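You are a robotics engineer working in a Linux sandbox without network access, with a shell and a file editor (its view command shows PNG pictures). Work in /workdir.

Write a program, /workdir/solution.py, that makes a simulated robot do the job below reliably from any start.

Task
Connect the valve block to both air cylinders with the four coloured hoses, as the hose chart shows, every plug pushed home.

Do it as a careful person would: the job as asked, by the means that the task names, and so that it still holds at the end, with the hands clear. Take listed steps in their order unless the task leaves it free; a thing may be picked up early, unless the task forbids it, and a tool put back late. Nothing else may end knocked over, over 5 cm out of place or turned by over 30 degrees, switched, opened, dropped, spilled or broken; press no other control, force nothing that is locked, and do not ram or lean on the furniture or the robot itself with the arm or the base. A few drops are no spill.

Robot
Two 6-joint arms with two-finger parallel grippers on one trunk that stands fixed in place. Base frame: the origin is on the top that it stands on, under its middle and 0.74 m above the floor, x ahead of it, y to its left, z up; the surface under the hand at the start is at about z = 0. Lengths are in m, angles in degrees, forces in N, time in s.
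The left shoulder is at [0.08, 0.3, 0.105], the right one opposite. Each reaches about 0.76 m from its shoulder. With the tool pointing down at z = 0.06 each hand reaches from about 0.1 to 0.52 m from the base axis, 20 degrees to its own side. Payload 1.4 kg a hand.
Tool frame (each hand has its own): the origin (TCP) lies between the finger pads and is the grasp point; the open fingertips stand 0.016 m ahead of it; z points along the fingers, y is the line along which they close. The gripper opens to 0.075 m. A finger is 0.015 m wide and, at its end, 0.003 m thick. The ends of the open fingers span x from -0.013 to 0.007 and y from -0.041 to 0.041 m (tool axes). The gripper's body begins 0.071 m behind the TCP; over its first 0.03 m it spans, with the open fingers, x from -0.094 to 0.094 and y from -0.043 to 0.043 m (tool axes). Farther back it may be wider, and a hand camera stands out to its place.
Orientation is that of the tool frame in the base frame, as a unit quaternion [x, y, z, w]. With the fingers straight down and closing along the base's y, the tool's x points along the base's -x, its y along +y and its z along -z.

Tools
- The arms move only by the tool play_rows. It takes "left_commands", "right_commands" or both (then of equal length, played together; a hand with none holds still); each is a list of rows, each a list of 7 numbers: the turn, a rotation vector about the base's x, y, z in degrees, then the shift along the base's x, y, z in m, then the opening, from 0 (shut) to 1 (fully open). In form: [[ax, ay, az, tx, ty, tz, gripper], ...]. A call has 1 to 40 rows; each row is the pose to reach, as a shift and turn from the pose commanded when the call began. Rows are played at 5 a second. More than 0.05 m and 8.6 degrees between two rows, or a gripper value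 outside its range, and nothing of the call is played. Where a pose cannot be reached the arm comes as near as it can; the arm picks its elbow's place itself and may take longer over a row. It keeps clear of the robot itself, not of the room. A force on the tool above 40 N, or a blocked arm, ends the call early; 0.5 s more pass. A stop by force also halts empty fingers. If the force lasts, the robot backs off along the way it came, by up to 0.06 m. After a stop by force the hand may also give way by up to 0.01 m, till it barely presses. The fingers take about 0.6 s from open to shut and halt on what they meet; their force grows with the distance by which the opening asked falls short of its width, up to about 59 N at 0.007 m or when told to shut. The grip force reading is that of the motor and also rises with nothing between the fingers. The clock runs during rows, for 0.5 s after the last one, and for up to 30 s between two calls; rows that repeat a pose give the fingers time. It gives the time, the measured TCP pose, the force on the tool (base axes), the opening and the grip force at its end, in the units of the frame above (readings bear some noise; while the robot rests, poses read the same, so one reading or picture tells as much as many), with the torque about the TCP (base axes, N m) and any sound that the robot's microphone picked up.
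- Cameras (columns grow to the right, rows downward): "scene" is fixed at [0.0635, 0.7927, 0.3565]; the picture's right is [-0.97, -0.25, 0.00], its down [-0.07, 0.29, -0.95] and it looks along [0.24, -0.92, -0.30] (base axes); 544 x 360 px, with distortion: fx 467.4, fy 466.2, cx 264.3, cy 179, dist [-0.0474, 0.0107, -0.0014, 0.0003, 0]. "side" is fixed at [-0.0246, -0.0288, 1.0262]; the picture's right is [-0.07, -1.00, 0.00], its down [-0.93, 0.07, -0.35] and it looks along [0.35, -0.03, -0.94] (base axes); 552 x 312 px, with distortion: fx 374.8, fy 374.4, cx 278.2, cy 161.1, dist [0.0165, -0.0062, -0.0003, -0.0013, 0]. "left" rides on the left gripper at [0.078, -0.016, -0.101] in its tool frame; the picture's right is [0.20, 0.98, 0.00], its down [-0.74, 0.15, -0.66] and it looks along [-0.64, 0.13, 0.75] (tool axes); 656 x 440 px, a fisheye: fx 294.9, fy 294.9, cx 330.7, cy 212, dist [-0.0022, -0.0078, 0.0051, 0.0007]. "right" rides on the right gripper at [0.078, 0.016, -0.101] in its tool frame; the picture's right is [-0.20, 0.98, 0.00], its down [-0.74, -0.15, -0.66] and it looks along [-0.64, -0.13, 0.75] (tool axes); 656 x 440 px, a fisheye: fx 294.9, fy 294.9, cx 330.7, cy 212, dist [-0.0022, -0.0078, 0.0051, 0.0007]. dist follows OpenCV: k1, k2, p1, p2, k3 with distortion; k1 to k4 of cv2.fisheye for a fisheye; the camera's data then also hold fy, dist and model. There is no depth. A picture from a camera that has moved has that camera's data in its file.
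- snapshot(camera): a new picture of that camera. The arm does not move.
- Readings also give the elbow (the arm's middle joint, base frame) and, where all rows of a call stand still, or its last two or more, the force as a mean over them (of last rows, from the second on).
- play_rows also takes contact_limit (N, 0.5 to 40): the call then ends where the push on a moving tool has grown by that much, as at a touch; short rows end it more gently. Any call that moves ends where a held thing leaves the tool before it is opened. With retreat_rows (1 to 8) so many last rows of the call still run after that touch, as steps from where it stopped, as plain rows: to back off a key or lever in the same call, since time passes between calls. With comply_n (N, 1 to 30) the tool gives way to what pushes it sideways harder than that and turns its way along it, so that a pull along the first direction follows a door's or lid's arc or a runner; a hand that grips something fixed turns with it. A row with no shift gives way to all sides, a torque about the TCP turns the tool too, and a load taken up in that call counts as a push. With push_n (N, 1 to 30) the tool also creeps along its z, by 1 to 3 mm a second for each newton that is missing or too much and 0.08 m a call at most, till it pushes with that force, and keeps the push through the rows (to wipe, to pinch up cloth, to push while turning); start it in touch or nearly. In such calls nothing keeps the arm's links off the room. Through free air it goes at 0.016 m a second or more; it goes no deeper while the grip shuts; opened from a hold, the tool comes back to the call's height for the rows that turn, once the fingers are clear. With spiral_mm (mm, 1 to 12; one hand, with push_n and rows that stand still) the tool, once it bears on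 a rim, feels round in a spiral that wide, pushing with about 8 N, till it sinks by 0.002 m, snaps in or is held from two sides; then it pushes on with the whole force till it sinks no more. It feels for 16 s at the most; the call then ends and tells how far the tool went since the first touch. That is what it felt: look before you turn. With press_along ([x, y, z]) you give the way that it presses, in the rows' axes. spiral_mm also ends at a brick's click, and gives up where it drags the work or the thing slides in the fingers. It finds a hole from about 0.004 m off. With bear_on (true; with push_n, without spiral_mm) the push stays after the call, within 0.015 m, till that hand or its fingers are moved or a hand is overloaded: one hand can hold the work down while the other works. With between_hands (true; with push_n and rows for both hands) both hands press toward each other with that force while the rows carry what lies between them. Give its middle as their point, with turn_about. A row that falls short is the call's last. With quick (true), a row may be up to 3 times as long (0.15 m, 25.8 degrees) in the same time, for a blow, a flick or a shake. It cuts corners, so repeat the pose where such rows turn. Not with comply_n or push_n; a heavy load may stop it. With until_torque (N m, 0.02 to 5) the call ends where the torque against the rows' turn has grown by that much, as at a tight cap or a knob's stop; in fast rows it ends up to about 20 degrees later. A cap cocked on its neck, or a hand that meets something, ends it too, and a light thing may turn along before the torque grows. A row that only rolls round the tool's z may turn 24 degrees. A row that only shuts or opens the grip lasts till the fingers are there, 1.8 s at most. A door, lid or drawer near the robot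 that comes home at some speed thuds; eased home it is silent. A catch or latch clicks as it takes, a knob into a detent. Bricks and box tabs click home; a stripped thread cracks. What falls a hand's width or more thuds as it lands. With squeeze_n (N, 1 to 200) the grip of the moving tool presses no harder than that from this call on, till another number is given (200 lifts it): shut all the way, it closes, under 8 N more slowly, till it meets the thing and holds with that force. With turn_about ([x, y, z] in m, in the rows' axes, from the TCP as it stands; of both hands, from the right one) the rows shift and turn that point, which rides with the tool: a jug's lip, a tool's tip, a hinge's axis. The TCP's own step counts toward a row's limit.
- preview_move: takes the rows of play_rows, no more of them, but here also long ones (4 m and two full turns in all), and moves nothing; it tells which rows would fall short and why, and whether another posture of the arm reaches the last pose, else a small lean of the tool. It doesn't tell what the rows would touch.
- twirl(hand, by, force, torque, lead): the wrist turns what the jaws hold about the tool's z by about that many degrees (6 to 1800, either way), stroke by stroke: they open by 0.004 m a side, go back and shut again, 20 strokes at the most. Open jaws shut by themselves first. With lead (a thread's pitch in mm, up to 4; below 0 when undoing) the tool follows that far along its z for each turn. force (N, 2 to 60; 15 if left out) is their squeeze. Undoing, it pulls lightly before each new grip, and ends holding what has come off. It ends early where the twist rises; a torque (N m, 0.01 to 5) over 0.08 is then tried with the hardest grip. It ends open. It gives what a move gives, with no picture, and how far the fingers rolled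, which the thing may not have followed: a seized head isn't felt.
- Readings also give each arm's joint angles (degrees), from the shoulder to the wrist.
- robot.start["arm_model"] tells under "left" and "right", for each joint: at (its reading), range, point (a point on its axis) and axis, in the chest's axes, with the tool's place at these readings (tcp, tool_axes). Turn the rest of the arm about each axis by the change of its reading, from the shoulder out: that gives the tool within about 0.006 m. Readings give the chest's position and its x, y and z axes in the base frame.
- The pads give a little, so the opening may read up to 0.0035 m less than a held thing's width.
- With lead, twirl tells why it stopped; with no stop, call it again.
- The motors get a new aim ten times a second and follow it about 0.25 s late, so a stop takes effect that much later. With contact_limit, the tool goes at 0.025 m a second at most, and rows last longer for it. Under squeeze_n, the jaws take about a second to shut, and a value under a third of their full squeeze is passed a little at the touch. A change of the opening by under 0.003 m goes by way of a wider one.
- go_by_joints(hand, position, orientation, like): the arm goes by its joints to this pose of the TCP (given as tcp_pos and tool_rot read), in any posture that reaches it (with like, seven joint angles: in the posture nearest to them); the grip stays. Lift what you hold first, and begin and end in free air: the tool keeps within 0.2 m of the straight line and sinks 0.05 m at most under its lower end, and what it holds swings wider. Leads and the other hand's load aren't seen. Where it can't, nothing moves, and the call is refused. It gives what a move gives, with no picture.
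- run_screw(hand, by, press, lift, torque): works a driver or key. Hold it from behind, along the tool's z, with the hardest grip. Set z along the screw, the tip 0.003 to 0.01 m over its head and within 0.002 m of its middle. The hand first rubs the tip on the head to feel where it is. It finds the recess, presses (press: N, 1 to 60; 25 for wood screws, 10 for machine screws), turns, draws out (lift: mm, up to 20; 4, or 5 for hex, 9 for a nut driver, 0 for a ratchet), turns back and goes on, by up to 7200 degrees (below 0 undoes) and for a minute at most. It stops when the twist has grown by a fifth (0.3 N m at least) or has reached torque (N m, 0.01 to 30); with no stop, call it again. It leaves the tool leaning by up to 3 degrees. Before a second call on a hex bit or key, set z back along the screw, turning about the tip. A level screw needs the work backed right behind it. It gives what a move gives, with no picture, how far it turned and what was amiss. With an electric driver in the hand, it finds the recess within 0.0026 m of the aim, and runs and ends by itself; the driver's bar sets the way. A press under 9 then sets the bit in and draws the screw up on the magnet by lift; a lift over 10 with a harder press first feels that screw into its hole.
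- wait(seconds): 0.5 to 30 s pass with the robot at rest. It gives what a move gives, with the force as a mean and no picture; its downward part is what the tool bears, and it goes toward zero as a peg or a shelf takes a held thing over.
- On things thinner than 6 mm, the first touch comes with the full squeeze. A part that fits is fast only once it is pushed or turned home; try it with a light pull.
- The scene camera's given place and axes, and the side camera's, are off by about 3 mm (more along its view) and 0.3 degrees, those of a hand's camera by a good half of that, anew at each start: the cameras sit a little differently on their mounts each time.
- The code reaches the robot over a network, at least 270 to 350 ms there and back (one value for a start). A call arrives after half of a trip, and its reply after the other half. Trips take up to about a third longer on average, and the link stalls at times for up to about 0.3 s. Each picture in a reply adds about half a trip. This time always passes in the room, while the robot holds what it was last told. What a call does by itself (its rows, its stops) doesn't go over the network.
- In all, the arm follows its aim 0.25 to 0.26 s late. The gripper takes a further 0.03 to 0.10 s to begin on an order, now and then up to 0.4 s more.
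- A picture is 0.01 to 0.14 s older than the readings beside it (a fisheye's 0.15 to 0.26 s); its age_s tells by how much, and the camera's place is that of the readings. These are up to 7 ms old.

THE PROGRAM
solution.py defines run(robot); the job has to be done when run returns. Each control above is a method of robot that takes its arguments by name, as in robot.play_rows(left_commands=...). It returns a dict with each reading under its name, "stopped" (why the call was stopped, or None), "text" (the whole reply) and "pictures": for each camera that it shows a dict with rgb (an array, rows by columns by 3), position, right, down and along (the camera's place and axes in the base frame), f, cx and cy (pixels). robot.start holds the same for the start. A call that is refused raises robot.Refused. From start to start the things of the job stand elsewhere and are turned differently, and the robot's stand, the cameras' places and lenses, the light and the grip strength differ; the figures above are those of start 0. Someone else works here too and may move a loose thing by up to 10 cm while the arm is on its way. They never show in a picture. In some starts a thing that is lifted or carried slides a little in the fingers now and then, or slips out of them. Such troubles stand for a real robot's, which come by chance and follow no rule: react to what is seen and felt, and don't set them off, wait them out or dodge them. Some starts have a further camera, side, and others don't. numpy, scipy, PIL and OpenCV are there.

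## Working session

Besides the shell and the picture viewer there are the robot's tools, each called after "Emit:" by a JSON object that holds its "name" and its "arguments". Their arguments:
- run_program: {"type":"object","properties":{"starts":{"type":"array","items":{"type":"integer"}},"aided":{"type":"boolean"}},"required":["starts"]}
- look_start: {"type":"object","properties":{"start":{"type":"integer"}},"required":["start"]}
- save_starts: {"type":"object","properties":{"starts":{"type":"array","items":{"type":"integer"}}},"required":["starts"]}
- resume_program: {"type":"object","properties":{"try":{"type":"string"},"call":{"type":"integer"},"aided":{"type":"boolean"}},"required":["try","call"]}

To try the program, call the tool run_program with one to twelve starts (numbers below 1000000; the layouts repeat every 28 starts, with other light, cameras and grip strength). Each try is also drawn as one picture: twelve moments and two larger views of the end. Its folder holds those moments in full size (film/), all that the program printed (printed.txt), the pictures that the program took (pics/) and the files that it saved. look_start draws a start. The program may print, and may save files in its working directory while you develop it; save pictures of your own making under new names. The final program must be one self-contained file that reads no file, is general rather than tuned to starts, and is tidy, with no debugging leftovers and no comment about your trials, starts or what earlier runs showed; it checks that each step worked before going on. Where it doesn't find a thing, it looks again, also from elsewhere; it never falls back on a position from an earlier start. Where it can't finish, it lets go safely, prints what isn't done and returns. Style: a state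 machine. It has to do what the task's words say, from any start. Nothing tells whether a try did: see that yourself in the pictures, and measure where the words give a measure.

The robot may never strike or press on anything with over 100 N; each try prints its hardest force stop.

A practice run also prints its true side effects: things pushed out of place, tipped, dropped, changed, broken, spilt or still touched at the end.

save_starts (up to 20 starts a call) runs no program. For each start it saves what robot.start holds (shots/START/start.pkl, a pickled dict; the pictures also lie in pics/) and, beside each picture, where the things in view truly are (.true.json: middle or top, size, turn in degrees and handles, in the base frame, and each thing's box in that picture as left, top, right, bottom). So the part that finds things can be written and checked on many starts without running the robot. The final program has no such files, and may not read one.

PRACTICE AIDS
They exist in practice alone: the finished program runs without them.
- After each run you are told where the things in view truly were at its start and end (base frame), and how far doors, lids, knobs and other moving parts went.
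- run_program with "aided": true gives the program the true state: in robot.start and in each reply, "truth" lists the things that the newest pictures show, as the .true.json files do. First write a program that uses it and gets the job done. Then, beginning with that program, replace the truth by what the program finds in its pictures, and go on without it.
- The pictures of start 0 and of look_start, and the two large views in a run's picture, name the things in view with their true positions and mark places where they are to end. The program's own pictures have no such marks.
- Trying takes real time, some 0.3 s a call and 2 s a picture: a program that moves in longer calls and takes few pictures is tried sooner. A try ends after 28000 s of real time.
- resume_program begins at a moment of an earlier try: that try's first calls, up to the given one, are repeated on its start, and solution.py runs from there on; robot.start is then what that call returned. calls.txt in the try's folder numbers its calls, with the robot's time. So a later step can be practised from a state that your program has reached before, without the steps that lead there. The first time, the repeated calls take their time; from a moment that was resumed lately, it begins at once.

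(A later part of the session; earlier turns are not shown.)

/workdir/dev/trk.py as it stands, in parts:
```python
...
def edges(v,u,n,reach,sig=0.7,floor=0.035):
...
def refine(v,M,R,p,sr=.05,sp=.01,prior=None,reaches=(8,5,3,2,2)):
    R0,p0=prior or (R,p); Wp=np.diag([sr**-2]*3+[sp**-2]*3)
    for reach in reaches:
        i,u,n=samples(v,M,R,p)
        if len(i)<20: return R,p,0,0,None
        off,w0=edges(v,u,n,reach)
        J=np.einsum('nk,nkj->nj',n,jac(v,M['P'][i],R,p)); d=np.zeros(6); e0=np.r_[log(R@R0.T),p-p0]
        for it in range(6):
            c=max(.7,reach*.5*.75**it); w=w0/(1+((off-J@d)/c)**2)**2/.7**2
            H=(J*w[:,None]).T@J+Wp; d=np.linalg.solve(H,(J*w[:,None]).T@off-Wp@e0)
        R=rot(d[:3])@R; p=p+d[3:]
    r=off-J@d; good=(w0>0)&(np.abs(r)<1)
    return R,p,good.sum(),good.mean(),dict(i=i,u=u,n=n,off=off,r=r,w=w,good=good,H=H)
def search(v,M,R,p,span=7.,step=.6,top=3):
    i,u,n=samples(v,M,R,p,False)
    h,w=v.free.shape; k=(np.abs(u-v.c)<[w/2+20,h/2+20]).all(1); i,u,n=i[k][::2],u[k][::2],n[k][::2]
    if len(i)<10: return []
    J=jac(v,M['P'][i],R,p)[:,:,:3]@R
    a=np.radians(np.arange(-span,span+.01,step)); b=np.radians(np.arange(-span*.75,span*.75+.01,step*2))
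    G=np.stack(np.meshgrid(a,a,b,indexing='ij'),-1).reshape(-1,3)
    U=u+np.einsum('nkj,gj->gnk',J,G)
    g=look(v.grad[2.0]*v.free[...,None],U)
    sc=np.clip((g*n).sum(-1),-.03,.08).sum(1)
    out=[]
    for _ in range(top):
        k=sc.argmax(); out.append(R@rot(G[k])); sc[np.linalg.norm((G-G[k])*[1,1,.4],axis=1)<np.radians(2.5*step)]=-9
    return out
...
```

View /workdir/dev/z.png

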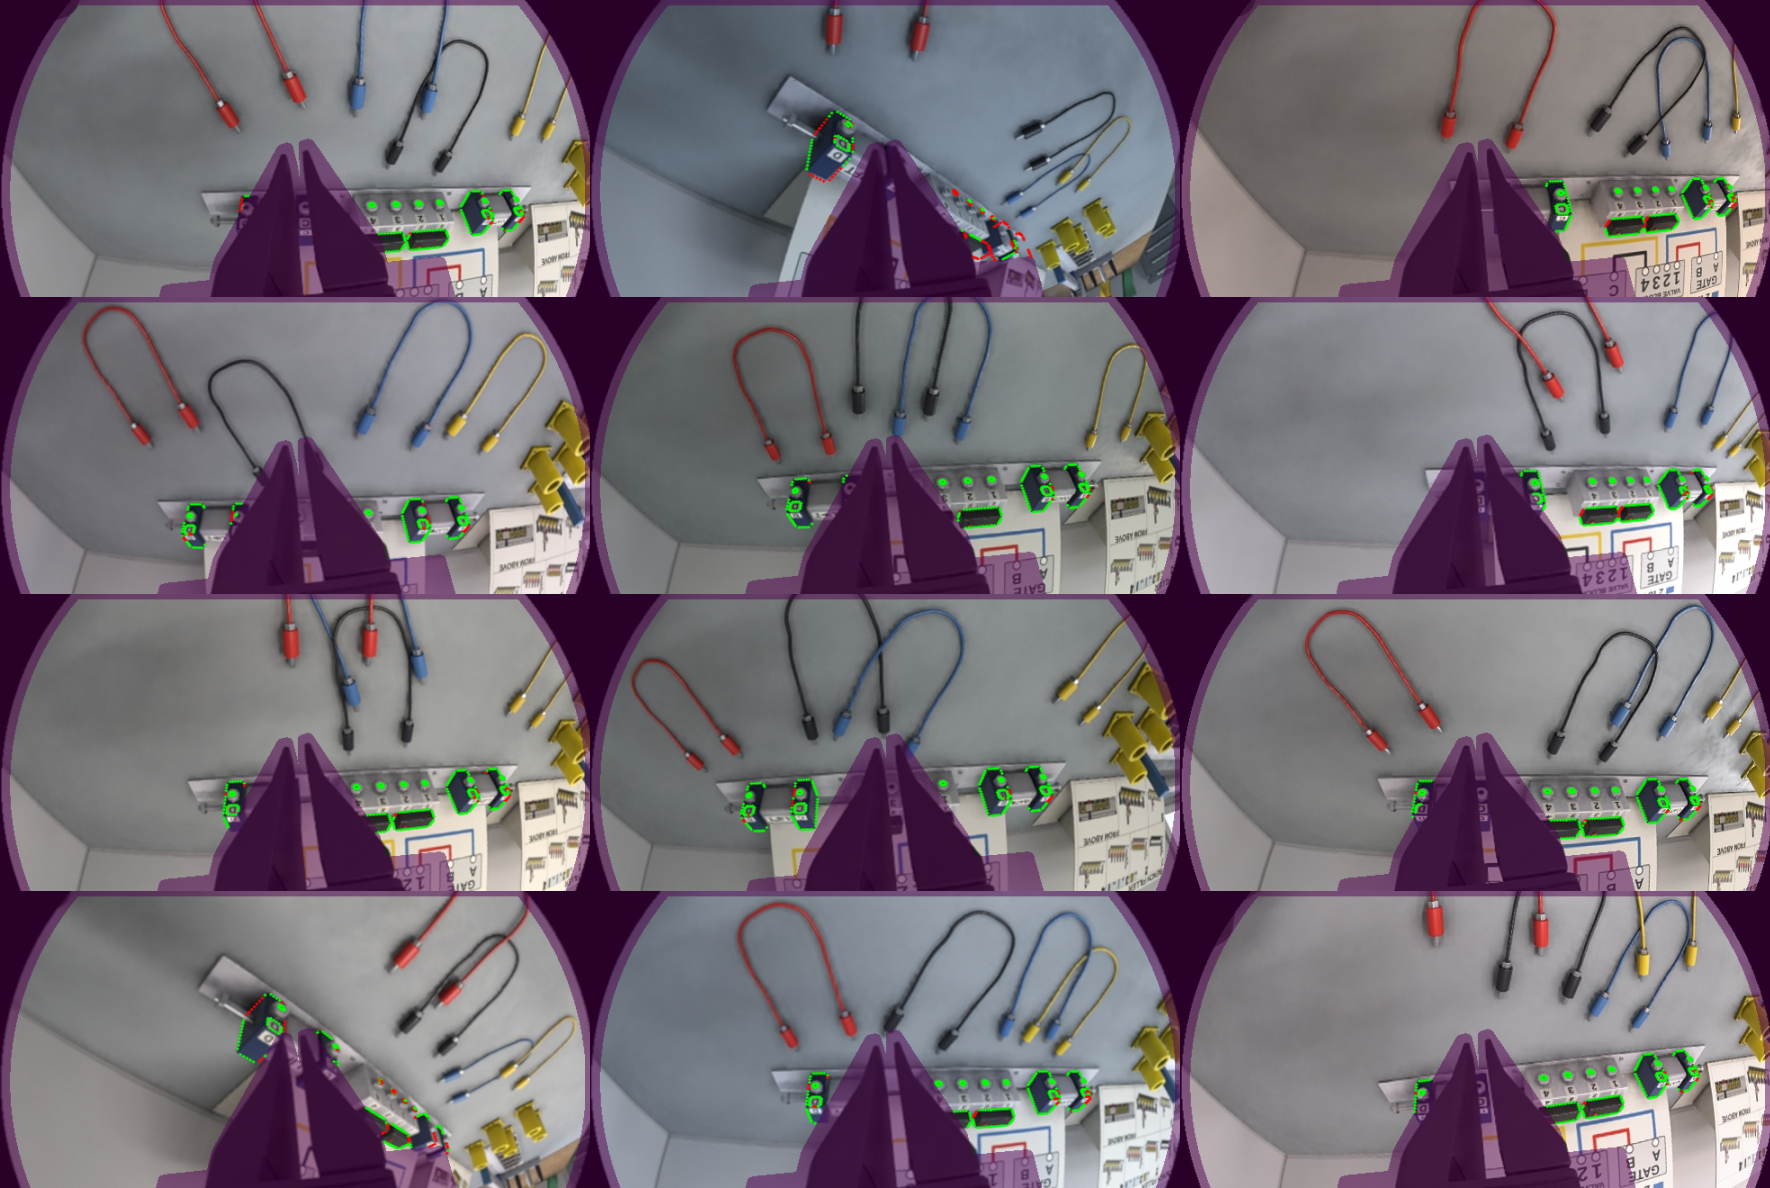

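```bash
mkdir -p /workdir/src; cd /workdir/src; cat > a_geom.py <<'E'
"""Connects the valve block to both air cylinders with four hoses, as the hose chart shows.

All task poses are in the plate's frame: the origin is on the table under the middle of the
row of port mouths, x points into the ports, y to the left, z up. The hand cameras see the
plate in nearly every picture, and a Kalman filter turns that into each arm's true pose.
"""
import cv2
import numpy as np
from scipy.spatial.transform import Rotation

X, Y, Z = np.eye(3)
DEG = np.pi / 180
SIDES = ("left", "right")

# The test plate.
PORT_Y = {"A": 0.225, "B": 0.145, "1": 0.054, "2": 0.018,
          "3": -0.018, "4": -0.054, "C": -0.145, "D": -0.225}
PORT_Z = 0.037
BORE_RADIUS = 0.00345
FACE_X, BACK_X = 0.0097, 0.054
FOOT_Z, TOP_Z = 0.0076, 0.0664

# The gripper.
FULL_OPENING = 0.075
FINGER = np.array([[8, 0, 17], [8, 3, 17], [-6, 0, 17], [-6, 3, 17], [8, 6, -18], [-19, 0, -1],
                   [-38, 0, -26], [8, 23, -50], [8, 24, -72], [-46, 0, -52], [8, 0, -72],
                   [-46, 0, -72]]) / 1000


# ---------------------------------------------------------------- geometry

def turn(vector):
    return cv2.Rodrigues(np.asarray(vector, float))[0]


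def turn_vector(matrix):
    return Rotation.from_matrix(matrix).as_rotvec()


def nearest_turn(matrix):
    left, _, right = np.linalg.svd(matrix)
    return left @ right


def unit(vector):
    return vector / (np.linalg.norm(vector, axis=-1, keepdims=True) + 1e-12)


def wrap(angle):
    return (angle + np.pi) % (2 * np.pi) - np.pi


def heading(yaw, pitch=0.0):
    """Unit vector with this yaw that rises by this pitch."""
    return np.array([np.cos(yaw) * np.cos(pitch), np.sin(yaw) * np.cos(pitch), np.sin(pitch)])


def tool_turn(yaw, lean):
    """Fingers down, closing across the heading, their tips leaning forward along it."""
    return turn(Z * yaw) @ turn(-Y * lean) @ np.diag([-1.0, 1.0, -1.0])


class Pose:
    def __init__(self, R, p):
        self.R, self.p = R, np.asarray(p, float)

    def __matmul__(self, other):
        return Pose(self.R @ other.R, self.R @ other.p + self.p)

    def inverse(self):
        return Pose(self.R.T, -self.R.T @ self.p)

    def apply(self, points):
        return np.asarray(points) @ self.R.T + self.p

    def local(self, points):
        return (np.asarray(points) - self.p) @ self.R

    def moved(self, step):
        """This pose turned about its own origin by step[:3] and shifted by step[3:]."""
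        return Pose(turn(step[:3]) @ self.R, self.p + step[3:])

    def shifted(self, shift):
        return Pose(self.R, self.p + shift)

    def step_from(self, other):
        return np.r_[turn_vector(self.R @ other.R.T), self.p - other.p]


class Chain:
    """Kinematics of one arm in the base frame."""

    def __init__(self, start, side):
        model = start["arm_model"][side]
        chest = Pose(np.array(start["chest axes"]).T, start["chest position"])
        self.used = [i for i, axis in enumerate(model["axis"]) if np.linalg.norm(axis) > 0.5]
        self.axes = unit(np.array(model["axis"])[self.used] @ chest.R.T)
        self.points = chest.apply(np.array(model["point"])[self.used])
        self.home = np.radians(model["at"])[self.used]
        self.range = np.radians(model["range"])[self.used]
        self.tool = chest @ Pose(nearest_turn(np.array(model["tool_axes"]).T), model["tcp"])

    def forward(self, q):
        """The tool's pose and its Jacobian (turn, then shift)."""
        link, axes, points = Pose(np.eye(3), np.zeros(3)), [], []
        for axis, point, angle in zip(self.axes, self.points, q - self.home):
            axes.append(link.R @ axis)
            points.append(link.apply(point))
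            R = turn(axis * angle)
            link = link @ Pose(R, point - R @ point)
        tool, axes = link @ self.tool, np.array(axes)
        return tool, np.vstack([axes.T, np.cross(axes, tool.p - np.array(points)).T])

    def solve(self, goal, seed):
        q = np.array(seed, float)
        for _ in range(30):
            tool, J = self.forward(q)
            error = goal.step_from(tool)
            if np.abs(error).max() < 1e-5:
                return q
            step = np.linalg.solve(J.T @ J + 1e-6 * np.eye(6), J.T @ error)
            q += step * min(1.0, 0.4 / np.abs(step).max())
        return None

    def margin(self, q):
        """The least angle by which a joint is clear of its end."""
        if q is None:
            return -np.pi
        return min((q - self.range[:, 0]).min(), (self.range[:, 1] - q).min())
E
cat > b_view.py <<'E'


# ---------------------------------------------------------------- pictures

def camera_pose(picture):
    axes = np.array([picture["right"], picture["down"], picture["along"]]).T
    return Pose(nearest_turn(axes), picture["position"])


def sample(image, pixels):
    """Bilinear samples of an image at an array of pixels of any shape."""
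    shape, count = pixels.shape[:-1], int(np.prod(pixels.shape[:-1]))
    grid = np.zeros((count // 1024 + 1, 1024, 2), np.float32)
    grid.reshape(-1, 2)[:count] = pixels.reshape(-1, 2)
    values = cv2.remap(image, grid, None, cv2.INTER_LINEAR)
    return values.reshape((-1,) + image.shape[2:])[:count].reshape(shape + image.shape[2:])


def disc(radius):
    return cv2.getStructuringElement(cv2.MORPH_ELLIPSE, (2 * radius + 1, 2 * radius + 1))


class View:
    """One picture of a hand's fisheye camera, with the gripper masked out."""

    def __init__(self, picture, mount, opening):
        self.rgb = picture["rgb"].astype(np.float32)
        self.focal = np.array([picture["f"], picture.get("fy", picture["f"])], np.float32)
        self.centre = np.array([picture["cx"], picture["cy"]], np.float32)
        self.dist = [float(k) for k in picture["dist"]]
        self.size = np.array(self.rgb.shape[1::-1])
        self.mount, self.opening = mount, opening
        self.camera = None
        self.anchored = False
        self.hidden = self.gripper_mask()
        self.free = (cv2.dilate(self.hidden, disc(5)) == 0).astype(np.float32)
        self.grey = self.rgb @ np.float32([0.45, 0.45, 0.1])
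        self.gradients = {}

    def pixel(self, points):
        """Pixels of points in the camera's frame."""
        radius = np.hypot(points[..., 0], points[..., 1]) + 1e-9
        angle = np.arctan2(radius, points[..., 2])
        scale = angle * self.stretch(angle) / radius
        return points[..., :2] * scale[..., None] * self.focal + self.centre

    def stretch(self, angle):
        k, square = self.dist, angle * angle
        return 1 + square * (k[0] + square * (k[1] + square * (k[2] + square * k[3])))

    def ray(self, pixels):
        flat = (np.asarray(pixels, float) - self.centre) / self.focal
        radius = np.linalg.norm(flat, axis=-1, keepdims=True) + 1e-9
        angle = radius
        for _ in range(4):
            angle = radius / self.stretch(angle)
        return np.concatenate([flat * np.sin(angle) / radius, np.cos(angle)], -1)

    def project(self, points, camera=None):
        return self.pixel((camera or self.camera).local(points))

    def slopes(self, points, camera):
        """How the pixels of points change as the points shift: shape (n, 2, 3)."""
        here = self.project(points, camera)
        return np.stack([self.project(points + 1e-5 * e, camera) - here for e in (X, Y, Z)], -1) / 1e-5

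    def fill_hull(self, mask, points, camera):
        pixels = self.project(points, camera).round().astype(np.int32)
        cv2.fillConvexPoly(mask, cv2.convexHull(pixels), 1)

    def gripper_mask(self):
        mask = np.zeros(self.rgb.shape[:2], np.uint8)
        for sign in (-1, 1):
            self.fill_hull(mask, (FINGER + Y * self.opening / 2) * [1, sign, 1], self.mount)
        body = [[x, y, z] for x in (-0.04, 0.012) for y in np.linspace(-0.044, 0.044, 5)
                for z in (-0.064, -0.11)]
        self.fill_hull(mask, np.array(body), self.mount)
        rows, columns = np.indices(mask.shape)
        mask[np.hypot(columns - self.centre[0], rows - self.centre[1]) > self.size[0] / 2 - 3] = 1
        mask[[0, -1]] = mask[:, [0, -1]] = 1
        return mask

    def is_free(self, pixels):
        return sample(self.free, pixels) > 0.5

    def gradient(self, blur):
        """Brightness gradient as a share of the brightness around, so that shade doesn't matter."""
        if blur not in self.gradients:
            smooth = cv2.GaussianBlur(self.grey, (0, 0), blur)
            level = 8 * (cv2.GaussianBlur(self.grey, (0, 0), blur + 3) + 12)
            self.gradients[blur] = np.dstack([cv2.Sobel(smooth, -1, 1, 0) / level,
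                                              cv2.Sobel(smooth, -1, 0, 1) / level])
        return self.gradients[blur]


def best_edges(strength, offsets, floor):
    """Per row of edge strengths along a normal: the offset of the best peak and its weight."""
    inner = strength[:, 1:-1]
    peak = (inner >= strength[:, :-2]) & (inner > strength[:, 2:]) & (inner > floor)
    score = peak * np.minimum(inner, 6 * floor) * np.exp(-0.72 * (offsets[1:-1] / offsets[-1]) ** 2)
    k, rows = score.argmax(1) + 1, np.arange(len(strength))
    before, top, after = strength[rows, k - 1], strength[rows, k], strength[rows, k + 1]
    fraction = 0.5 * (before - after) / np.minimum(before - 2 * top + after, -1e-9)
    found = score.max(1) > 0
    offset = offsets[k] + fraction * (offsets[1] - offsets[0])
    return np.where(found, offset, 0), found * np.clip(top / (3 * floor), 0, 1)


def robust_step(J, offset, weight, prior_info, prior_error, reach, noise):
    """The step that takes model edges onto found ones, with its information and residuals."""
    step = np.zeros(J.shape[1])
    for k in range(6):
        scale = max(0.7, 0.5 * reach * 0.75 ** k)
        w = weight / (1 + ((offset - J @ step) / scale) ** 2) ** 2 / noise ** 2
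        info = (J.T * w) @ J + prior_info
        step = np.linalg.solve(info, (J.T * w) @ offset - prior_info @ prior_error)
    return step, info, offset - J @ step
E
cat > c_plate.py <<'E'


# ---------------------------------------------------------------- the test plate

def port_mouth(port):
    return np.array([0.0, PORT_Y[port], PORT_Z])


class PlateFit:
    def __init__(self, camera, info=None, count=0, share=0.0):
        self.camera, self.info, self.count, self.share = camera, info, count, share
        self.quality = count * share


class Plate:
    """Edge model of the plate: dark end caps and solenoids, white labels and port bores."""

    def __init__(self):
        self.edges, self.boxes = [], []
        for port, y in PORT_Y.items():
            for angle in np.arange(12) * 30 * DEG:
                out = Y * np.cos(angle) + Z * np.sin(angle)
                self.add_edge(port_mouth(port) + out * BORE_RADIUS, np.cross(X, out), out, -X, port=port)
            if port.isalpha():
                self.add_dark_box([FACE_X, y - 0.0122, FOOT_Z], [BACK_X, y + 0.0122, TOP_Z], (8, 5, 10))
                self.add_label(np.array([FACE_X, y, 0.05705]), Y * 0.0083, Z * 0.0077)
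                self.boxes.append(([0.001, y - 0.009, PORT_Z - 0.009], [FACE_X, y + 0.009, PORT_Z + 0.009]))
        for low, high in ((0.0066, 0.066), (-0.066, -0.0066)):
            self.add_dark_box([0.0285, low, TOP_Z], [0.0518, high, 0.0833], (4, 12, 4))
        for left, right in ("AB", "CD"):
            self.boxes.append(([0.014, PORT_Y[right], 0.013], [0.05, PORT_Y[left], 0.061]))
        self.boxes.append(([FACE_X, -0.074, FOOT_Z], [BACK_X, 0.074, TOP_Z]))
        self.point, self.along, self.bright, self.face, self.other_face, self.port = (
            np.array(column) for column in zip(*self.edges))
        self.outline = self.other_face.any(1)
        self.low, self.high = (np.array(corners) for corners in zip(*self.boxes))

    def add_edge(self, point, along, bright, face, other_face=(0, 0, 0), port=""):
        self.edges.append((point, along, bright, face, other_face, port))

    def add_label(self, middle, half_width, half_height):
        for out, along in ((half_width, half_height), (half_height, half_width)):
            for sign in (-1, 1):
                for share in (-0.6, -0.2, 0.2, 0.6):
                    self.add_edge(middle + sign * out + share * along, unit(along), -sign * unit(out), -X)

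    def add_dark_box(self, low, high, counts):
        self.boxes.append((low, high))
        middle, half = np.add(low, high) / 2, np.subtract(high, low) / 2
        for a, count in enumerate(counts):
            along, first, second = np.roll(np.eye(3), -a, 0)
            for face in (first, -first):
                for other in (second, -second):
                    for share in np.linspace(-1, 1, count + 2)[1:-1]:
                        self.add_edge(middle + half * (face + other + share * along),
                                      along, face + other, face, other)

    def covers(self, points, eye):
        """Whether a part of the plate lies between each point and the eye."""
        way = (eye - points)[:, None] + 1e-9
        a, b = (self.low + 6e-4 - points[:, None]) / way, (self.high - 6e-4 - points[:, None]) / way
        enter, leave = np.minimum(a, b).max(2), np.maximum(a, b).min(2)
        return ((leave > enter) & (leave > 0)).any(1)

    def visible(self, view, camera, taken=()):
        """Indices, pixels and dark-to-bright normals of the edges that face this camera."""
        to_eye = unit(camera.p - self.point)
        first, second = (to_eye * self.face).sum(1), (to_eye * self.other_face).sum(1)
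        outline = (first * second < 0) & (np.abs(first) > 0.03) & (np.abs(second) > 0.03)
        index = np.flatnonzero(np.where(self.outline, outline, first > 0.25) & ~np.isin(self.port, list(taken)))
        index = index[~self.covers(self.point[index], camera.p)]
        pixels = view.project(self.point[index], camera)
        along = view.project(self.point[index] + 1e-4 * self.along[index], camera) - pixels
        bright = view.project(self.point[index] + 1e-4 * self.bright[index], camera) - pixels
        normals = unit(along[:, ::-1] * [1, -1])
        return index, pixels, normals * np.sign((normals * bright).sum(1, keepdims=True))

    def camera_slopes(self, view, camera, index):
        slopes = view.slopes(self.point[index], camera)
        return np.concatenate([np.cross(slopes, (self.point[index] - camera.p)[:, None]), -slopes], -1)

    def refine(self, view, camera, prior, prior_info, taken):
        for reach in (8, 5, 3, 2, 2):
            index, pixels, normals = self.visible(view, camera, taken)
            free = view.is_free(pixels)
            if free.sum() < 30:
                return PlateFit(camera)
            index, pixels, normals = index[free], pixels[free], normals[free]
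            offsets = np.arange(-reach, reach + 0.01, 0.5)
            line = pixels[:, None] + offsets[:, None] * normals[:, None]
            strength = (sample(view.gradient(0.7), line) * normals[:, None]).sum(-1)
            offset, weight = best_edges(strength, offsets, 0.035)
            J = np.einsum("nk,nkj->nj", normals, self.camera_slopes(view, camera, index))
            step, info, residual = robust_step(J, offset, weight, prior_info, camera.step_from(prior), reach, 0.9)
            camera = camera.moved(step)
        good = (weight > 0) & (np.abs(residual) < 1)
        return PlateFit(camera, info, good.sum(), good.mean())

    def likely_turns(self, view, camera, span, count=3):
        """The camera, turned by up to span, in the ways that best lay the model on the picture."""
        index, pixels, normals = self.visible(view, camera)
        inside = np.flatnonzero((np.abs(pixels - view.centre) < view.size / 2 + 20).all(1))[::2]
        if len(inside) < 10:
            return []
        J = self.camera_slopes(view, camera, index[inside])[:, :, :3] @ camera.R
        fine, coarse = (np.linspace(-span, span, 2 * int(span / (step * DEG)) + 3) for step in (0.6, 1.4))
        turns = np.stack(np.meshgrid(fine, fine, coarse), -1).reshape(-1, 3)
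        found = sample(view.gradient(2.0) * view.free[..., None],
                       pixels[inside] + np.einsum("nkj,gj->gnk", J, turns))
        score = np.clip((found * normals[inside]).sum(-1), -0.03, 0.08).sum(1)
        cameras = []
        for _ in range(count):
            best = turns[score.argmax()]
            cameras.append(Pose(camera.R @ turn(best), camera.p))
            score[np.linalg.norm((turns - best) * [1, 1, 0.4], axis=1) < 1.5 * DEG] = -np.inf
        return cameras

    def locate(self, view, prior, covariance, taken=()):
        """The camera's pose near a prior one."""
        info = np.linalg.inv(covariance)
        fit = self.refine(view, prior, prior, info, taken)
        if fit.share > 0.8:
            return fit
        span = np.clip(2.5 * np.sqrt(np.diag(covariance)[:3].max()), 2.5 * DEG, 8 * DEG)
        others = [self.refine(view, camera, prior, info, taken) for camera in self.likely_turns(view, prior, span)]
        return max([fit] + others, key=lambda f: f.quality)

    def search(self, view, read_camera):
        """The camera's pose in the plate's frame, wherever the plate stands ahead of the robot."""
        gradient = view.gradient(3.5) * view.free[..., None]
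        grid = np.stack(np.meshgrid(np.arange(0.3, 0.64, 0.01), np.arange(-0.3, 0.3, 0.007), 0.0), -1).reshape(-1, 3)
        guesses = []
        for tilt in np.array([-4, 0, 4]) * DEG:
            camera = Pose(read_camera.R @ turn(X * tilt), read_camera.p)
            origins = camera.local(grid).astype(np.float32)
            for yaw in np.arange(-66, 67, 3) * DEG:
                middle = Pose(turn(Z * yaw), grid.mean(0)).inverse() @ camera
                index, _, normals = self.visible(view, middle)
                few = np.flatnonzero(self.outline[index])[::5]
                points = origins[:, None] + (self.point[index[few]] @ middle.R).astype(np.float32)
                score = np.clip((sample(gradient, view.pixel(points)) * normals[few]).sum(-1), -0.02, 0.05).sum(1)
                guesses.append((score.max(), Pose(turn(Z * yaw), grid[score.argmax()]).inverse() @ camera))
        covariance = np.diag([2 * DEG] * 3 + [0.03] * 3) ** 2
        best = PlateFit(None)
        for _, camera in sorted(guesses, key=lambda guess: -guess[0])[:12]:
            best = max(best, self.locate(view, camera, covariance), key=lambda f: f.quality)
            if best.share > 0.85 and best.count > 120:
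                break
        return best
E
cat > d_arm.py <<'E'


# ---------------------------------------------------------------- arms

class Calibration:
    """Kalman filter over the plate's place and each arm's joint and camera errors."""

    PARTS = ("offset", "slack", "play", "mount")
    PLAY = np.array([0.08, 0.12, 0.15, 0.3, 0.2, 0.2]) * DEG

    def __init__(self):
        arm = np.r_[np.array([0.5, 0.7, 0.7, 3, 3, 3]) * DEG, np.array([0.15, 0.15, 0.15, 0.3, 0.3, 0.3]) * DEG,
                    self.PLAY, [0.2 * DEG] * 3, [0.0015] * 3]
        self.state = np.zeros(4 + 2 * len(arm))
        self.covariance = np.diag(np.r_[0.04, 0.04, 0.002, 6 * DEG, arm, arm] ** 2)

    def part(self, side, name):
        first = 4 + 6 * (len(self.PARTS) * SIDES.index(side) + self.PARTS.index(name))
        return slice(first, first + 6)

    def plate(self, state=None):
        state = self.state if state is None else state
        return Pose(turn(Z * state[3]), state[:3])

    def place_plate(self, pose):
        self.state[:4] = *pose.p[:2], 0.0, np.arctan2(pose.R[1, 0], pose.R[0, 0])

    def joint_error(self, side, way, state=None):
        state = self.state if state is None else state
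        offset, slack, play = (state[self.part(side, name)] for name in self.PARTS[:3])
        return offset + slack * way + play

    def tool(self, arm, q, state=None):
        true_q = q + self.joint_error(arm.side, arm.way, state)
        return self.plate(state).inverse() @ arm.chain.forward(true_q)[0]

    def mount(self, arm, state=None):
        state = self.state if state is None else state
        return arm.nominal_mount.moved(state[self.part(arm.side, "mount")])

    def predict(self, arm):
        """The camera's pose, its slopes against the state, and its covariance."""
        camera = self.tool(arm, arm.q) @ self.mount(arm)
        G = np.zeros((6, len(self.state)))
        for k in np.r_[:4, self.part(arm.side, "offset").start:self.part(arm.side, "mount").stop]:
            state = self.state.copy()
            state[k] += 1e-5
            G[:, k] = (self.tool(arm, arm.q, state) @ self.mount(arm, state)).step_from(camera) / 1e-5
        noise = np.diag([0.05 * DEG] * 3 + [0.0002] * 3) ** 2
        return camera, G, G @ self.covariance @ G.T + noise

    def correct(self, prediction, fit):
        camera, G, covariance = prediction
        gain = self.covariance @ G.T @ np.linalg.inv(covariance)
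        self.state += gain @ fit.camera.step_from(camera)
        self.covariance -= gain @ (covariance - np.linalg.inv(fit.info)) @ gain.T

    def loosen(self, side, travel):
        """The play that the last picture showed fades as the joints move on."""
        play = self.part(side, "play")
        keep = np.ones(len(self.state))
        keep[play] = np.exp(-np.abs(travel) / (12 * DEG))
        self.state *= keep
        self.covariance *= np.outer(keep, keep)
        self.covariance[play, play] += np.diag((1 - keep[play] ** 2) * self.PLAY ** 2)


class Friction:
    """Per joint, the lead of the command over the joint: bias + band * way of the last motion."""

    def __init__(self):
        self.state = np.c_[np.zeros(6), [0.25, 0.75, 0.7, 0.7, 0.6, 0.4]] * DEG
        self.covariance = np.tile(np.diag([0.3 * DEG, 0.3 * DEG]) ** 2, (6, 1, 1))

    def lead(self, way):
        return self.state[:, 0] + self.state[:, 1] * way

    def learn(self, lead, way, moved):
        self.covariance += np.diag([0.05 * DEG, 0.02 * DEG]) ** 2
        for j in np.flatnonzero(moved & (np.abs(way) > 0.99)):
            h = np.array([1.0, way[j]])
            gain = self.covariance[j] @ h / (h @ self.covariance[j] @ h + (0.06 * DEG) ** 2)
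            self.state[j] += gain * (lead[j] - h @ self.state[j])
            self.covariance[j] -= np.outer(gain, h @ self.covariance[j])


class OutOfReach(Exception):
    pass


class Arm:
    def __init__(self, robot, side, calibration):
        self.robot, self.side, self.calibration = robot, side, calibration
        self.chain = Chain(robot.start, side)
        self.q = self.chain.home
        self.read(robot.start)
        self.nominal_mount = self.read_tool.inverse() @ camera_pose(robot.start["pictures"][side])
        self.command = self.read_tool
        self.aim = self.opening
        self.way = np.zeros(6)
        self.friction = Friction()

    def read(self, reply):
        turned = Rotation.from_quat(reply[self.side + "_tool_rot"]).as_matrix()
        self.read_tool = Pose(turned, reply[self.side + "_tcp_pos"])
        seed = np.radians(reply[self.side + "_joint angles"])[self.chain.used]
        q = self.chain.solve(self.read_tool, seed)
        self.q = seed if q is None else q
        self.opening = reply[self.side + "_gripper_width"]
        self.force = np.array(reply[self.side + "_ft_force"])
        self.reply = reply

    @property
    def tool(self):
        return self.calibration.tool(self, self.q)

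    @property
    def mount(self):
        return self.calibration.mount(self)

    def joints(self, tool, seed=None):
        """The joint readings that put the tool at this pose of the plate's frame, or None."""
        error = self.calibration.joint_error(self.side, self.way)
        q = self.chain.solve(self.calibration.plate() @ tool, (self.q if seed is None else seed) + error)
        return None if q is None else q - error

    def line(self, goal, speed, start=None, seed=None):
        """Joint readings, one a row, that ease the tool along a straight line at this top speed."""
        start = start or self.tool
        step = goal.step_from(start)
        length = max(np.linalg.norm(step[3:]), 0.15 * np.linalg.norm(step[:3]))
        count = int(np.ceil(1.5 * length / (0.2 * speed))) + 1
        path, q = [], self.q if seed is None else seed
        for share in np.arange(1, count + 1) / count:
            q = self.joints(start.moved(step * share ** 2 * (3 - 2 * share)), q)
            if self.chain.margin(q) < 2 * DEG:
                raise OutOfReach
            path.append(q)
        return path

    def play(self, path, opening=None, push=None, rest=1, free=True, **options):
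        """Takes the joints through these readings, leading each one by its friction."""
        if opening is not None:
            self.aim = opening
        before, last, poses = self.q, self.q, []
        for k, q in enumerate(path):
            self.way = np.clip(self.way + (q - last) / (0.03 * DEG), -1, 1)
            commanded = q + self.friction.lead(self.way) + (0 if push is None else push[k])
            poses.append(self.chain.forward(commanded)[0])
            last = q
        poses += (poses[-1:] or [self.command]) * rest
        while poses:
            part, poses = poses[:40], poses[40:]
            steps = [pose.step_from(self.command) for pose in part]
            rows = [[*np.degrees(s[:3]).tolist(), *s[3:].tolist(), min(1.0, self.aim / FULL_OPENING)] for s in steps]
            self.read(self.robot.play_rows(**{self.side + "_commands": rows}, **options))
            self.command = part[-1]
        self.calibration.loosen(self.side, self.q - before)
        if path and free:
            self.friction.learn(commanded - self.q, self.way, np.abs(self.q - before) > 0.08 * DEG)

    def swing(self, goal, opening=None):
        """Goes to these joint readings through free air."""
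        there = self.chain.forward(goal)[0].step_from(self.read_tool)
        length = max(np.linalg.norm(there[3:]), 0.25 * np.abs(goal - self.q).max())
        count = int(length / 0.016) + 3
        shares = np.arange(1, count + 1) / count
        self.play([self.q + (goal - self.q) * s ** 2 * (3 - 2 * s) for s in shares], opening)

    def move(self, goal, speed=0.1, **options):
        self.play(self.line(goal, speed), **options)

    def snapshot(self):
        picture = self.robot.snapshot(camera=self.side)["pictures"][self.side]
        return View(picture, self.mount, self.opening)
E
cat > e_job.py <<'E'


# ---------------------------------------------------------------- the job

class Job:
    def __init__(self, robot):
        self.robot = robot
        self.plate = Plate()
        self.calibration = Calibration()
        self.arms = {side: Arm(robot, side, self.calibration) for side in SIDES}
        self.plugged = {}

    def anchor(self, arm, view):
        prediction = self.calibration.predict(arm)
        fit = self.plate.locate(view, prediction[0], prediction[2], self.plugged)
        view.anchored = fit.share > 0.6 and fit.count > 50
        if view.anchored:
            self.calibration.correct(prediction, fit)
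        view.camera = fit.camera if view.anchored else prediction[0]
        view.fit, view.prediction = fit, prediction
        return view

    def look(self, arm):
        return self.anchor(arm, arm.snapshot())

    def to_base_pose(self, arm, place, yaw, lean, opening=None):
        sign = 1 if arm.side == "left" else -1
        goal = Pose(tool_turn(sign * yaw * DEG, lean * DEG), np.multiply(place, [1, sign, 1]))
        arm.swing(arm.chain.solve(goal, arm.q), opening)

    def park(self, arm):
        self.to_base_pose(arm, (0.22, 0.36, 0.19), 0, 18, 0.03)

    def find_plate(self):
        for arm in self.arms.values():
            self.park(arm)
        for place, yaw, lean in (((0.22, 0.12, 0.17), -10, 14), ((0.2, 0.2, 0.18), -35, 18)):
            for arm in self.arms.values():
                self.to_base_pose(arm, place, yaw, lean, FULL_OPENING)
                view = arm.snapshot()
                read_camera = arm.read_tool @ arm.nominal_mount
                fit = self.plate.search(view, read_camera)
                if fit.share > 0.78 and fit.count > 100:
                    self.calibration.place_plate(read_camera @ fit.camera.inverse())
                    prediction = self.calibration.predict(arm)
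                    fit = self.plate.refine(view, fit.camera, prediction[0], np.linalg.inv(prediction[2]), ())
                    self.calibration.correct(prediction, fit)
                    return arm
                self.park(arm)
        return None
E
cat > ../dev/build.sh <<'E'
#!/bin/bash
cd /workdir/src; cat [a-z]_*.py > /workdir/dev/sol.py
E
chmod +x ../dev/build.sh; ../dev/build.sh
cat > ../dev/hooks.py <<'E'
import pickle, time, numpy as np, sol
from sol import *
np.set_printoptions(suppress=True,linewidth=220)
LOG=[]
class Spy:
    def __init__(s,robot): s.r=robot; s.start=robot.start; s.Refused=robot.Refused; s.truth=robot.start.get('truth'); s.n=0; s.pic=None
    def __getattr__(s,k):
        f=getattr(s.r,k)
        def g(**kw):
            r=f(**kw); s.n+=1
            if r.get('truth'): s.truth=r['truth']
            if k=='snapshot': s.pic=r['pictures'][kw['camera']]
            else:
                extra=[l for l in r['text'].split('\n') if not any(l.startswith(k) for k in ('t:','left_','right_','chest','left joints','right joints'))]
                if extra or r['stopped']: print('   ##',s.n,r['t'],r['stopped'],extra)
            return r
        return g
def mm(v): return (np.asarray(v)*1000).round(1)
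def dg(v): return np.degrees(v).round(2)
_anchor=Job.anchor
def anchor(s,arm,view,*a,**k):
    _anchor(s,arm,view,*a,**k); d=view.fit.camera.step_from(view.prediction[0])
    print('  look',len(LOG),arm.side,view.fit.count,round(view.fit.share,2),'innov',dg(d[:3]),mm(d[3:]))
    LOG.append(dict(side=arm.side,pic=s.robot.pic,mount=view.mount,opening=view.opening,camera=view.camera,anchored=view.anchored,q=arm.q.copy(),way=arm.way.copy(),truth=s.robot.truth,plate=s.calibration.plate(),tool=arm.tool,info=view.fit.info-np.linalg.inv(view.prediction[2]) if view.anchored else None,call=s.robot.n,tag=getattr(s,'tag',None)))
    return view
Job.anchor=anchor
def save(): pickle.dump(LOG,open('log.pkl','wb'))
E
cat > ../solution.py <<'E'
import sys; sys.path.insert(0,'/workdir/dev')
from hooks import *
def run(robot):
    robot=Spy(robot); job=Job(robot); a=job.find_plate()
    print(a.side,job.calibration.state[:4]); job.park(a)
    rng=np.random.default_rng(0)
    for side,ports in (('left','AB2'),('right','3CD')):
        arm=job.arms[side]; job.to_base_pose(arm,(0.22, 0.12, 0.17), -10, 14); job.look(arm)
        for port in ports:
            P=Pose(tool_turn(0,25*DEG),port_mouth(port)+[-0.07,0,0.012])
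            try:
                for k,d in enumerate([(-30,0,50),(0,0,0),(10,0,0),(15,1,-1),(15,0,-1),(15,0,0.5),(17,-1,0)]):
                    G=P.shifted(np.array(d)/1000); before=arm.q
                    arm.move(G,0.1 if k<2 else 0.03,opening=0.016); e=G.step_from(arm.tool)
                    print(side,port,d,'err',mm(e[3:]),dg(e[:3]),'dq',dg(arm.q-before),'F',arm.force)
                    if k in(1,3,6): job.look(arm)
                print('bias,band',dg(arm.friction.state.T))
                arm.move(P.shifted([-0.03,0,0.06]))
            except OutOfReach: print('oor')
        job.park(arm)
        for n in Calibration.PARTS: print(n,dg(job.calibration.state[job.calibration.part(side,n)]))
    save()
E
```

```text
(no output)
```

Emit:
{"name": "run_program", "arguments": {"starts": [2]}}

```text
start 2: the program ran to its end; ended at 157 s after 77 calls; force stops 0; side effects: none; picture: runs/006_start2/film.png
truly, at the start (base frame, m): yellow air hose middle [0.261, 0.265, 0.003]; yellow hose plug middle [0.363, 0.312, 0.008], turned -86.0 degrees; yellow hose plug middle [0.369, 0.232, 0.008], turned -86.0 degrees; blue air hose middle [0.218, 0.085, 0.003]; blue hose plug middle [0.315, 0.142, 0.008], turned -80.0 degrees; blue hose plug middle [0.329, 0.064, 0.008], turned -80.0 degrees; black air hose middle [0.193, -0.041, 0.003]; black hose plug middle [0.303, -0.016, 0.008], turned -98.0 degrees; black hose plug middle [0.291, -0.095, 0.008], turned -98.0 degrees; red air hose middle [0.179, -0.26, 0.003]; red hose plug middle [0.236, -0.163, 0.008], turned -51.0 degrees; red hose plug middle [0.286, -0.225, 0.008], turned -51.0 degrees; small yellow cylinder middle [0.31, 0.385, 0.035], turned -83.0 degrees; small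 yellow cylinder middle [0.385, 0.475, 0.035], turned -88.0 degrees; small yellow cylinder middle [0.215, 0.385, 0.035], turned -96.0 degrees; small yellow cylinder middle [0.29, 0.475, 0.035], turned -93.0 degrees
truly, at the end (base frame, m): yellow air hose middle [0.261, 0.265, 0.003]; yellow hose plug middle [0.363, 0.312, 0.008], turned -86.0 degrees; yellow hose plug middle [0.369, 0.232, 0.008], turned -86.0 degrees; blue air hose middle [0.218, 0.085, 0.003]; blue hose plug middle [0.315, 0.142, 0.008], turned -80.0 degrees; blue hose plug middle [0.329, 0.064, 0.008], turned -80.0 degrees; black air hose middle [0.193, -0.041, 0.003]; black hose plug middle [0.303, -0.016, 0.008], turned -98.0 degrees; black hose plug middle [0.291, -0.095, 0.008], turned -98.0 degrees; red air hose middle [0.179, -0.26, 0.003]; red hose plug middle [0.236, -0.163, 0.008], turned -51.0 degrees; red hose plug middle [0.286, -0.225, 0.008], turned -51.0 degrees; small yellow cylinder middle [0.215, 0.385, 0.035], turned -96.0 degrees; small yellow cylinder middle [0.31, 0.385, 0.035], turned -83.0 degrees; small yellow cylinder middle [0.195, 0.475, 0.035], turned -86.0 degrees; small yellow cylinder middle [0.29, 0.475, 0.035], turned -93.0 degrees
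18  0.04]
 [ 0.31  0.59  0.7   0.52  0.43  0.41]]
right C (-30, 0, 50) err [ 0.7  1.7 -0.2] [-0.   -0.38  0.16] dq [-16.57 -21.12  24.63  -8.15  -5.2  -16.06] F [1.  2.4 0.7]
right C (0, 0, 0) err [ 0.2  0.5 -0.1] [-0.1  -0.27  0.07] dq [ -3.39   7.94   4.26 -13.08  -1.24  -3.36] F [-0.6  1.3  2.2]
  look 14 right 198 0.88 innov [0.09 0.12 0.09] [ 0.1 -0.3  1.4]
right C (10, 0, 0) err [-1.8 -1.9 -2.5] [-0.25  0.5   0.11] dq [-0.68  1.62 -1.95 -0.65  0.15 -0.68] F [-3.5 -0.9 -0.3]
right C (15, 1, -1) err [-0.6 -1.6 -0.7] [-0.23  0.6  -0.11] dq [-0.26  0.86 -0.23 -0.82 -0.08 -0.49] F [-2.5 -1.7 -0.1]
  look 15 right 193 0.89 innov [ 0.07  0.1  -0.02] [ 0.1 -0.1  0.6]
right C (15, 0, -1) err [-0.5 -0.6 -0.4] [ 0.1  -0.08 -0.26] dq [-0.35  0.32 -0.37  0.68 -0.19 -0.49] F [-3.  -1.1 -1.4]
right C (15, 0, 0.5) err [1.5 1.2 1.9] [ 0.36 -0.4   0.7 ] dq [ 0.03 -0.12  0.18  0.54  0.36  0.72] F [3.1 1.4 0.2]
right C (17, -1, 0) err [-0.4  0.7 -0.2] [ 0.28  0.19 -0.34] dq [-0.43 -0.03 -0.2  -0.7  -0.26 -1.28] F [-0.3  1.3 -1.4]
  look 16 right 196 0.9 innov [-0.02  0.17  0.07] [-0.1  0.   0.1]
bias,band [[-0.07 -0.18  0.08  0.06 -0.13 -0.  ]
 [ 0.32  0.66  0.69  0.55  0.44  0.35]]
right D (-30, 0, 50) err [ 1.8 -0.   1.5] [ 0.12 -0.18 -0.07] dq [-15.61  -9.47  10.38  -3.72  -5.67 -14.78] F [2.1 1.8 1.8]
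right D (0, 0, 0) err [-0.8  0.1 -0.3] [ 0.15 -0.08  0.08] dq [ -2.59   9.52   3.81 -13.65  -0.91  -2.28] F [0.7 1.8 1.4]
  look 17 right 183 0.88 innov [ 0.02 -0.08 -0.06] [-0.2  0.2  0.5]
right D (10, 0, 0) err [-0.5  1.  -0.6] [-0.17  0.02 -0.02] dq [-1.02  1.93 -1.66 -0.56 -0.74 -0.99] F [-2.6  0.7 -1.8]
right D (15, 1, -1) err [ 0.9 -0.5 -0.4] [-0.04  0.28  0.04] dq [ 0.35  0.86 -0.47 -0.55  0.3   0.16] F [-2.4 -2.3 -0.9]
  look 18 right 172 0.89 innov [ 0.02 -0.01 -0.1 ] [ 0.2 -1.3  0.3]
right D (15, 0, -1) err [1.4 0.5 1.2] [ 0.09 -0.26 -0.17] dq [-0.32  0.47 -0.11  0.2  -0.22 -0.37] F [-1.7 -0.5 -1.3]
right D (15, 0, 0.5) err [-1.3  0.1 -1.4] [0.13 0.14 0.27] dq [ 0.13 -0.09 -0.89  0.59  0.37  0.39] F [-1.3 -0.5 -2. ]
right D (17, -1, 0) err [-0.1 -1.4  1.2] [ 0.1   0.07 -0.17] dq [-0.12  0.53  0.31 -0.79 -0.26 -0.41] F [-0.9 -0.1  1.6]
  look 19 right 169 0.88 innov [0.06 0.   0.03] [-0.1  0.3  0.2]
bias,band [[ 0.04 -0.01 -0.18  0.11 -0.12  0.1 ]
 [ 0.4   0.53  0.64  0.42  0.5   0.43]]
offset [-0.77  0.82 -0.74  1.05  2.72 -2.05]
slack [-0.11 -0.04 -0.01 -0.02  0.01  0.  ]
play [ 0.   -0.01 -0.01  0.   -0.02  0.  ]
mount [-0.02  0.04 -0.03 -0.15  0.01 -0.02]
```

```bash
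cd /workdir; cat runs/006_start2/printed.txt | head -48
```

```text
left [ 0.41995008  0.00280791 -0.00065954 -0.01432696]
  look 0 left 220 0.93 innov [-0.05  0.06 -0.03] [ 0.  -0.   0.3]
left A (-30, 0, 50) err [1.9 1.5 2.6] [-0.31 -0.66 -0.1 ] dq [-30.72  -3.59  22.66 -27.96   1.19 -23.66] F [ 0.4 -1.5  0.9]
left A (0, 0, 0) err [ 0.9 -0.5 -0.3] [-0.33  0.06 -0.06] dq [ -2.15   8.42   4.03 -13.4   -0.7   -2.11] F [-0.3 -1.1  1.7]
  look 1 left 179 0.86 innov [ 0.24 -0.19 -0.17] [-1.1  0.5  0.7]
left A (10, 0, 0) err [ 0.3 -1.6  0.6] [-0.03  0.37  0.04] dq [-1.    2.37 -1.77 -0.97 -0.84 -0.65] F [-3.4 -0.1 -0.7]
left A (15, 1, -1) err [-1.2 -0.5 -0.5] [-0.17 -0.04  0.  ] dq [-0.26  1.72 -1.83  0.45 -0.06 -0.22] F [-3.6  0.6 -0.5]
  look 2 left 175 0.91 innov [ 0.02 -0.08  0.01] [ 0.5 -0.6 -0.1]
left A (15, 0, -1) err [ 0.7 -0.5  1.6] [-0.04 -0.23 -0.13] dq [ 0.19 -0.17  0.56 -0.18 -0.11  0.11] F [2.4 0.3 0.2]
left A (15, 0, 0.5) err [-1.6  1.2 -1.8] [0.26 0.22 0.46] dq [ 0.06 -0.26 -0.88  0.58 -0.39 -0.26] F [-0.4  0.5 -1.5]
left A (17, -1, 0) err [ 0.   0.1 -2.5] [ 0.15  0.26 -0.03] dq [ 0.1   0.13 -0.1  -0.03  0.57  0.34] F [-2.4  1.7 -0.6]
  look 3 left 171 0.9 innov [ 0.14 -0.07  0.03] [ 0.4  0.6 -0. ]
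bias,band [[-0.05  0.09 -0.06 -0.12 -0.1   0.12]
 [ 0.2   0.68  0.62  0.36  0.57  0.27]]
left B (-30, 0, 50) err [ 2.8 -2.3  2.7] [-0.65 -0.66  0.09] dq [16.15  8.2  -4.6   0.29  6.74 14.54] F [-2.1  2.   0. ]
left B (0, 0, 0) err [1.1 0.7 0.4] [-0.16 -0.27  0.14] dq [ -2.99   8.1    3.32 -12.58  -1.37  -2.59] F [ 0.3 -0.1  1.6]
  look 4 left 203 0.88 innov [-0.15  0.22 -0.  ] [-0.9  0.   0. ]
left B (10, 0, 0) err [-0.9  0.1 -1. ] [0.07 0.1  0.08] dq [-1.18  1.77 -2.25 -0.26 -0.25 -1.12] F [-2.8  1.2 -0.3]
left B (15, 1, -1) err [-0.3 -1.2 -0.3] [-0.07  0.15  0.06] dq [-0.67  0.7  -0.34 -0.48 -0.11 -0.67] F [-2.8  0.7  0.6]
  look 5 left 186 0.88 innov [0.01 0.14 0.03] [-0.1 -0.  -0.2]
left B (15, 0, -1) err [-2.3 -1.5 -0.1] [-0.06  0.02 -0.3 ] dq [ 0.15  0.49 -0.6   0.22  0.17  0.26] F [-1.6  1.7 -1.6]
left B (15, 0, 0.5) err [0.7 1.4 1. ] [ 0.09 -0.12 -0.04] dq [ 0.58 -0.33  0.22  0.23 -0.11  0.38] F [ 2.7 -0.5 -0.5]
left B (17, -1, 0) err [ 1.5  0.  -0.2] [-0.02 -0.1   0.17] dq [-0.3   0.2  -0.36  0.14  0.01 -0.3 ] F [-2.8  1.1 -0.9]
  look 6 left 195 0.91 innov [-0.02  0.1   0.02] [ 0.1 -0.2  0.1]
bias,band [[ 0.05 -0.06 -0.18 -0.21 -0.08  0.07]
 [ 0.17  0.68  0.64  0.43  0.53  0.2 ]]
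left 2 (-30, 0, 50) err [ 1.   0.4 -1. ] [ 0.1   0.64 -0.06] dq [ 18.54  19.04 -18.71   4.56   6.89  18.03] F [-2.8  3.8 -1.9]
left 2 (0, 0, 0) err [2.  0.8 0.7] [-0.61 -0.01  0.15] dq [-3.5   6.75  2.98 -9.9  -1.16 -3.51] F [-2.3  1.4  1.2]
  look 7 left 234 0.86 innov [-0.06  0.19 -0.01] [-1.6 -0.2 -1.8]
left 2 (10, 0, 0) err [-0.5  0.6 -1.2] [ 0.03  0.23 -0.26] dq [-1.58  1.14 -2.41  0.3  -0.48 -1.12] F [-3.6  2.8 -1.1]
left 2 (15, 1, -1) err [-2.5  2.4 -2.7] [0.63 0.52 0.05] dq [-0.76  0.54 -0.74 -0.75 -0.56 -0.97] F [-1.6  2.   0.2]
  look 8 left 266 0.87 innov [ 0.03  0.04 -0.  ] [-0.2  0.  -0.8]
left 2 (15, 0, -1) err [ 0.1 -1.1  2. ] [-0.27 -0.23 -0.06] dq [0.24 0.43 0.14 0.64 0.23 0.08] F [-0.6  2.4 -1.1]
left 2 (15, 0, 0.5) err [ 0.2 -0.2  1.9] [-0.1  -0.24 -0.01] dq [ 0.03 -0.09 -0.29  0.24 -0.16  0.03] F [ 0.6 -0.1 -2.2]
left 2 (17, -1, 0) err [ 0.1 -0.7 -0.6] [-0.22 -0.1   0.28] dq [-0.25  0.25 -0.76  0.38  0.08 -0.4 ] F [-1.9  2.6  0. ]
  look 9 left 263 0.88 innov [ 0.03  0.08 -0.1 ] [-0.5  0.1 -0.2]
bias,band [[-0.08 -0.18  0.08 -0.13 -0.24  0.15]
 [ 0.28  0.79  0.63  0.46  0.68  0.32]]
offset [ 0.02 -0.2  -0.54 -3.31 -2.79  1.23]
slack [-0.09 -0.01 -0.01 -0.01 -0.06  0.02]
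play [ 0.    0.    0.03 -0.   -0.02  0.  ]
mount [-0.    0.11 -0.01 -0.02  0.01 -0.05]
  look 10 right 250 0.95 innov [-3.09 -2.38  1.65] [14.9 -4.4 -5.3]
right 3 (-30, 0, 50) err [ 1.1 -0.1 -0.2] [ 0.27 -0.15 -0.16] dq [  4.13  23.37  -8.06 -20.11   7.77  15.07] F [-1.7 -3.4 -1.6]
right 3 (0, 0, 0) err [ 0.3  0.4 -1.7] [ 0.07 -0.02  0.17] dq [ -3.81   5.38   4.12 -10.9   -0.91  -3.52] F [-1.1  0.1  1.8]
  look 11 right 259 0.89 innov [-0.26  0.66  0.19] [ 3.1 -1.3  3.1]
right 3 (10, 0, 0) err [-0.6 -1.3 -0. ] [-0.12  0.53 -0.06] dq [-0.44  0.99 -0.3  -1.98  0.41 -0.68] F [-2.6 -1.8  0.6]
right 3 (15, 1, -1) err [ 1.2 -0.   0.4] [ 0.18  0.02 -0.01] dq [-0.46  0.94 -1.1   0.63 -0.25 -0.35] F [-2.8 -2.  -1.4]
```

```bash
cd /workdir; cat > solution.py <<'E'
import sys; sys.path.insert(0,'/workdir/dev')
from hooks import *
def run(robot):
    robot=Spy(robot); job=Job(robot); arm=job.arms['right']
    job.to_base_pose(arm,(0.36,0.12,0.09),0,25,0.016)
    arm.friction.state[:]=0; q0=arm.chain.solve(arm.command,arm.q); out=[]
    def raw(qs,tag):
        arm.play([q0+np.radians(d)*np.ones(6) for d in qs],free=False,rest=1); out.append((tag,qs[-1],np.degrees(arm.q-q0)))
    d=0
    for k in range(20): d+=0.1; raw([d],'a')
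    for k in range(30): d-=0.1; raw([d],'a')
    for rate in (0.05,0.15,0.4):
        for s in (1,1,-1,-1):
            n=int(round(2/rate)); raw([d+s*2*(k+1)/n for k in range(n)],'r%g'%rate); d+=2*s
    for t in (0,0.1,0.3,0.2,-0.3,0.5,0.5):
        raw([t+a for a in (1.2,-1.1,1.0,-.9,.8,-.7,.6,-.5,.4,-.3,.2,-.1,0)],'d1')
    for t in (0,0.1,0.3,0.2,-0.3,0.5,0.5):
        raw([t+a for a in np.repeat((1.0,-.9,.8,-.7,.6,-.5,.4,-.3,.2,0),2)],'d2')
    for o in out: print(o[0],round(o[1],2),o[2].round(2),(o[2]-o[1]).round(2))
E
```

```text
(no output)
```

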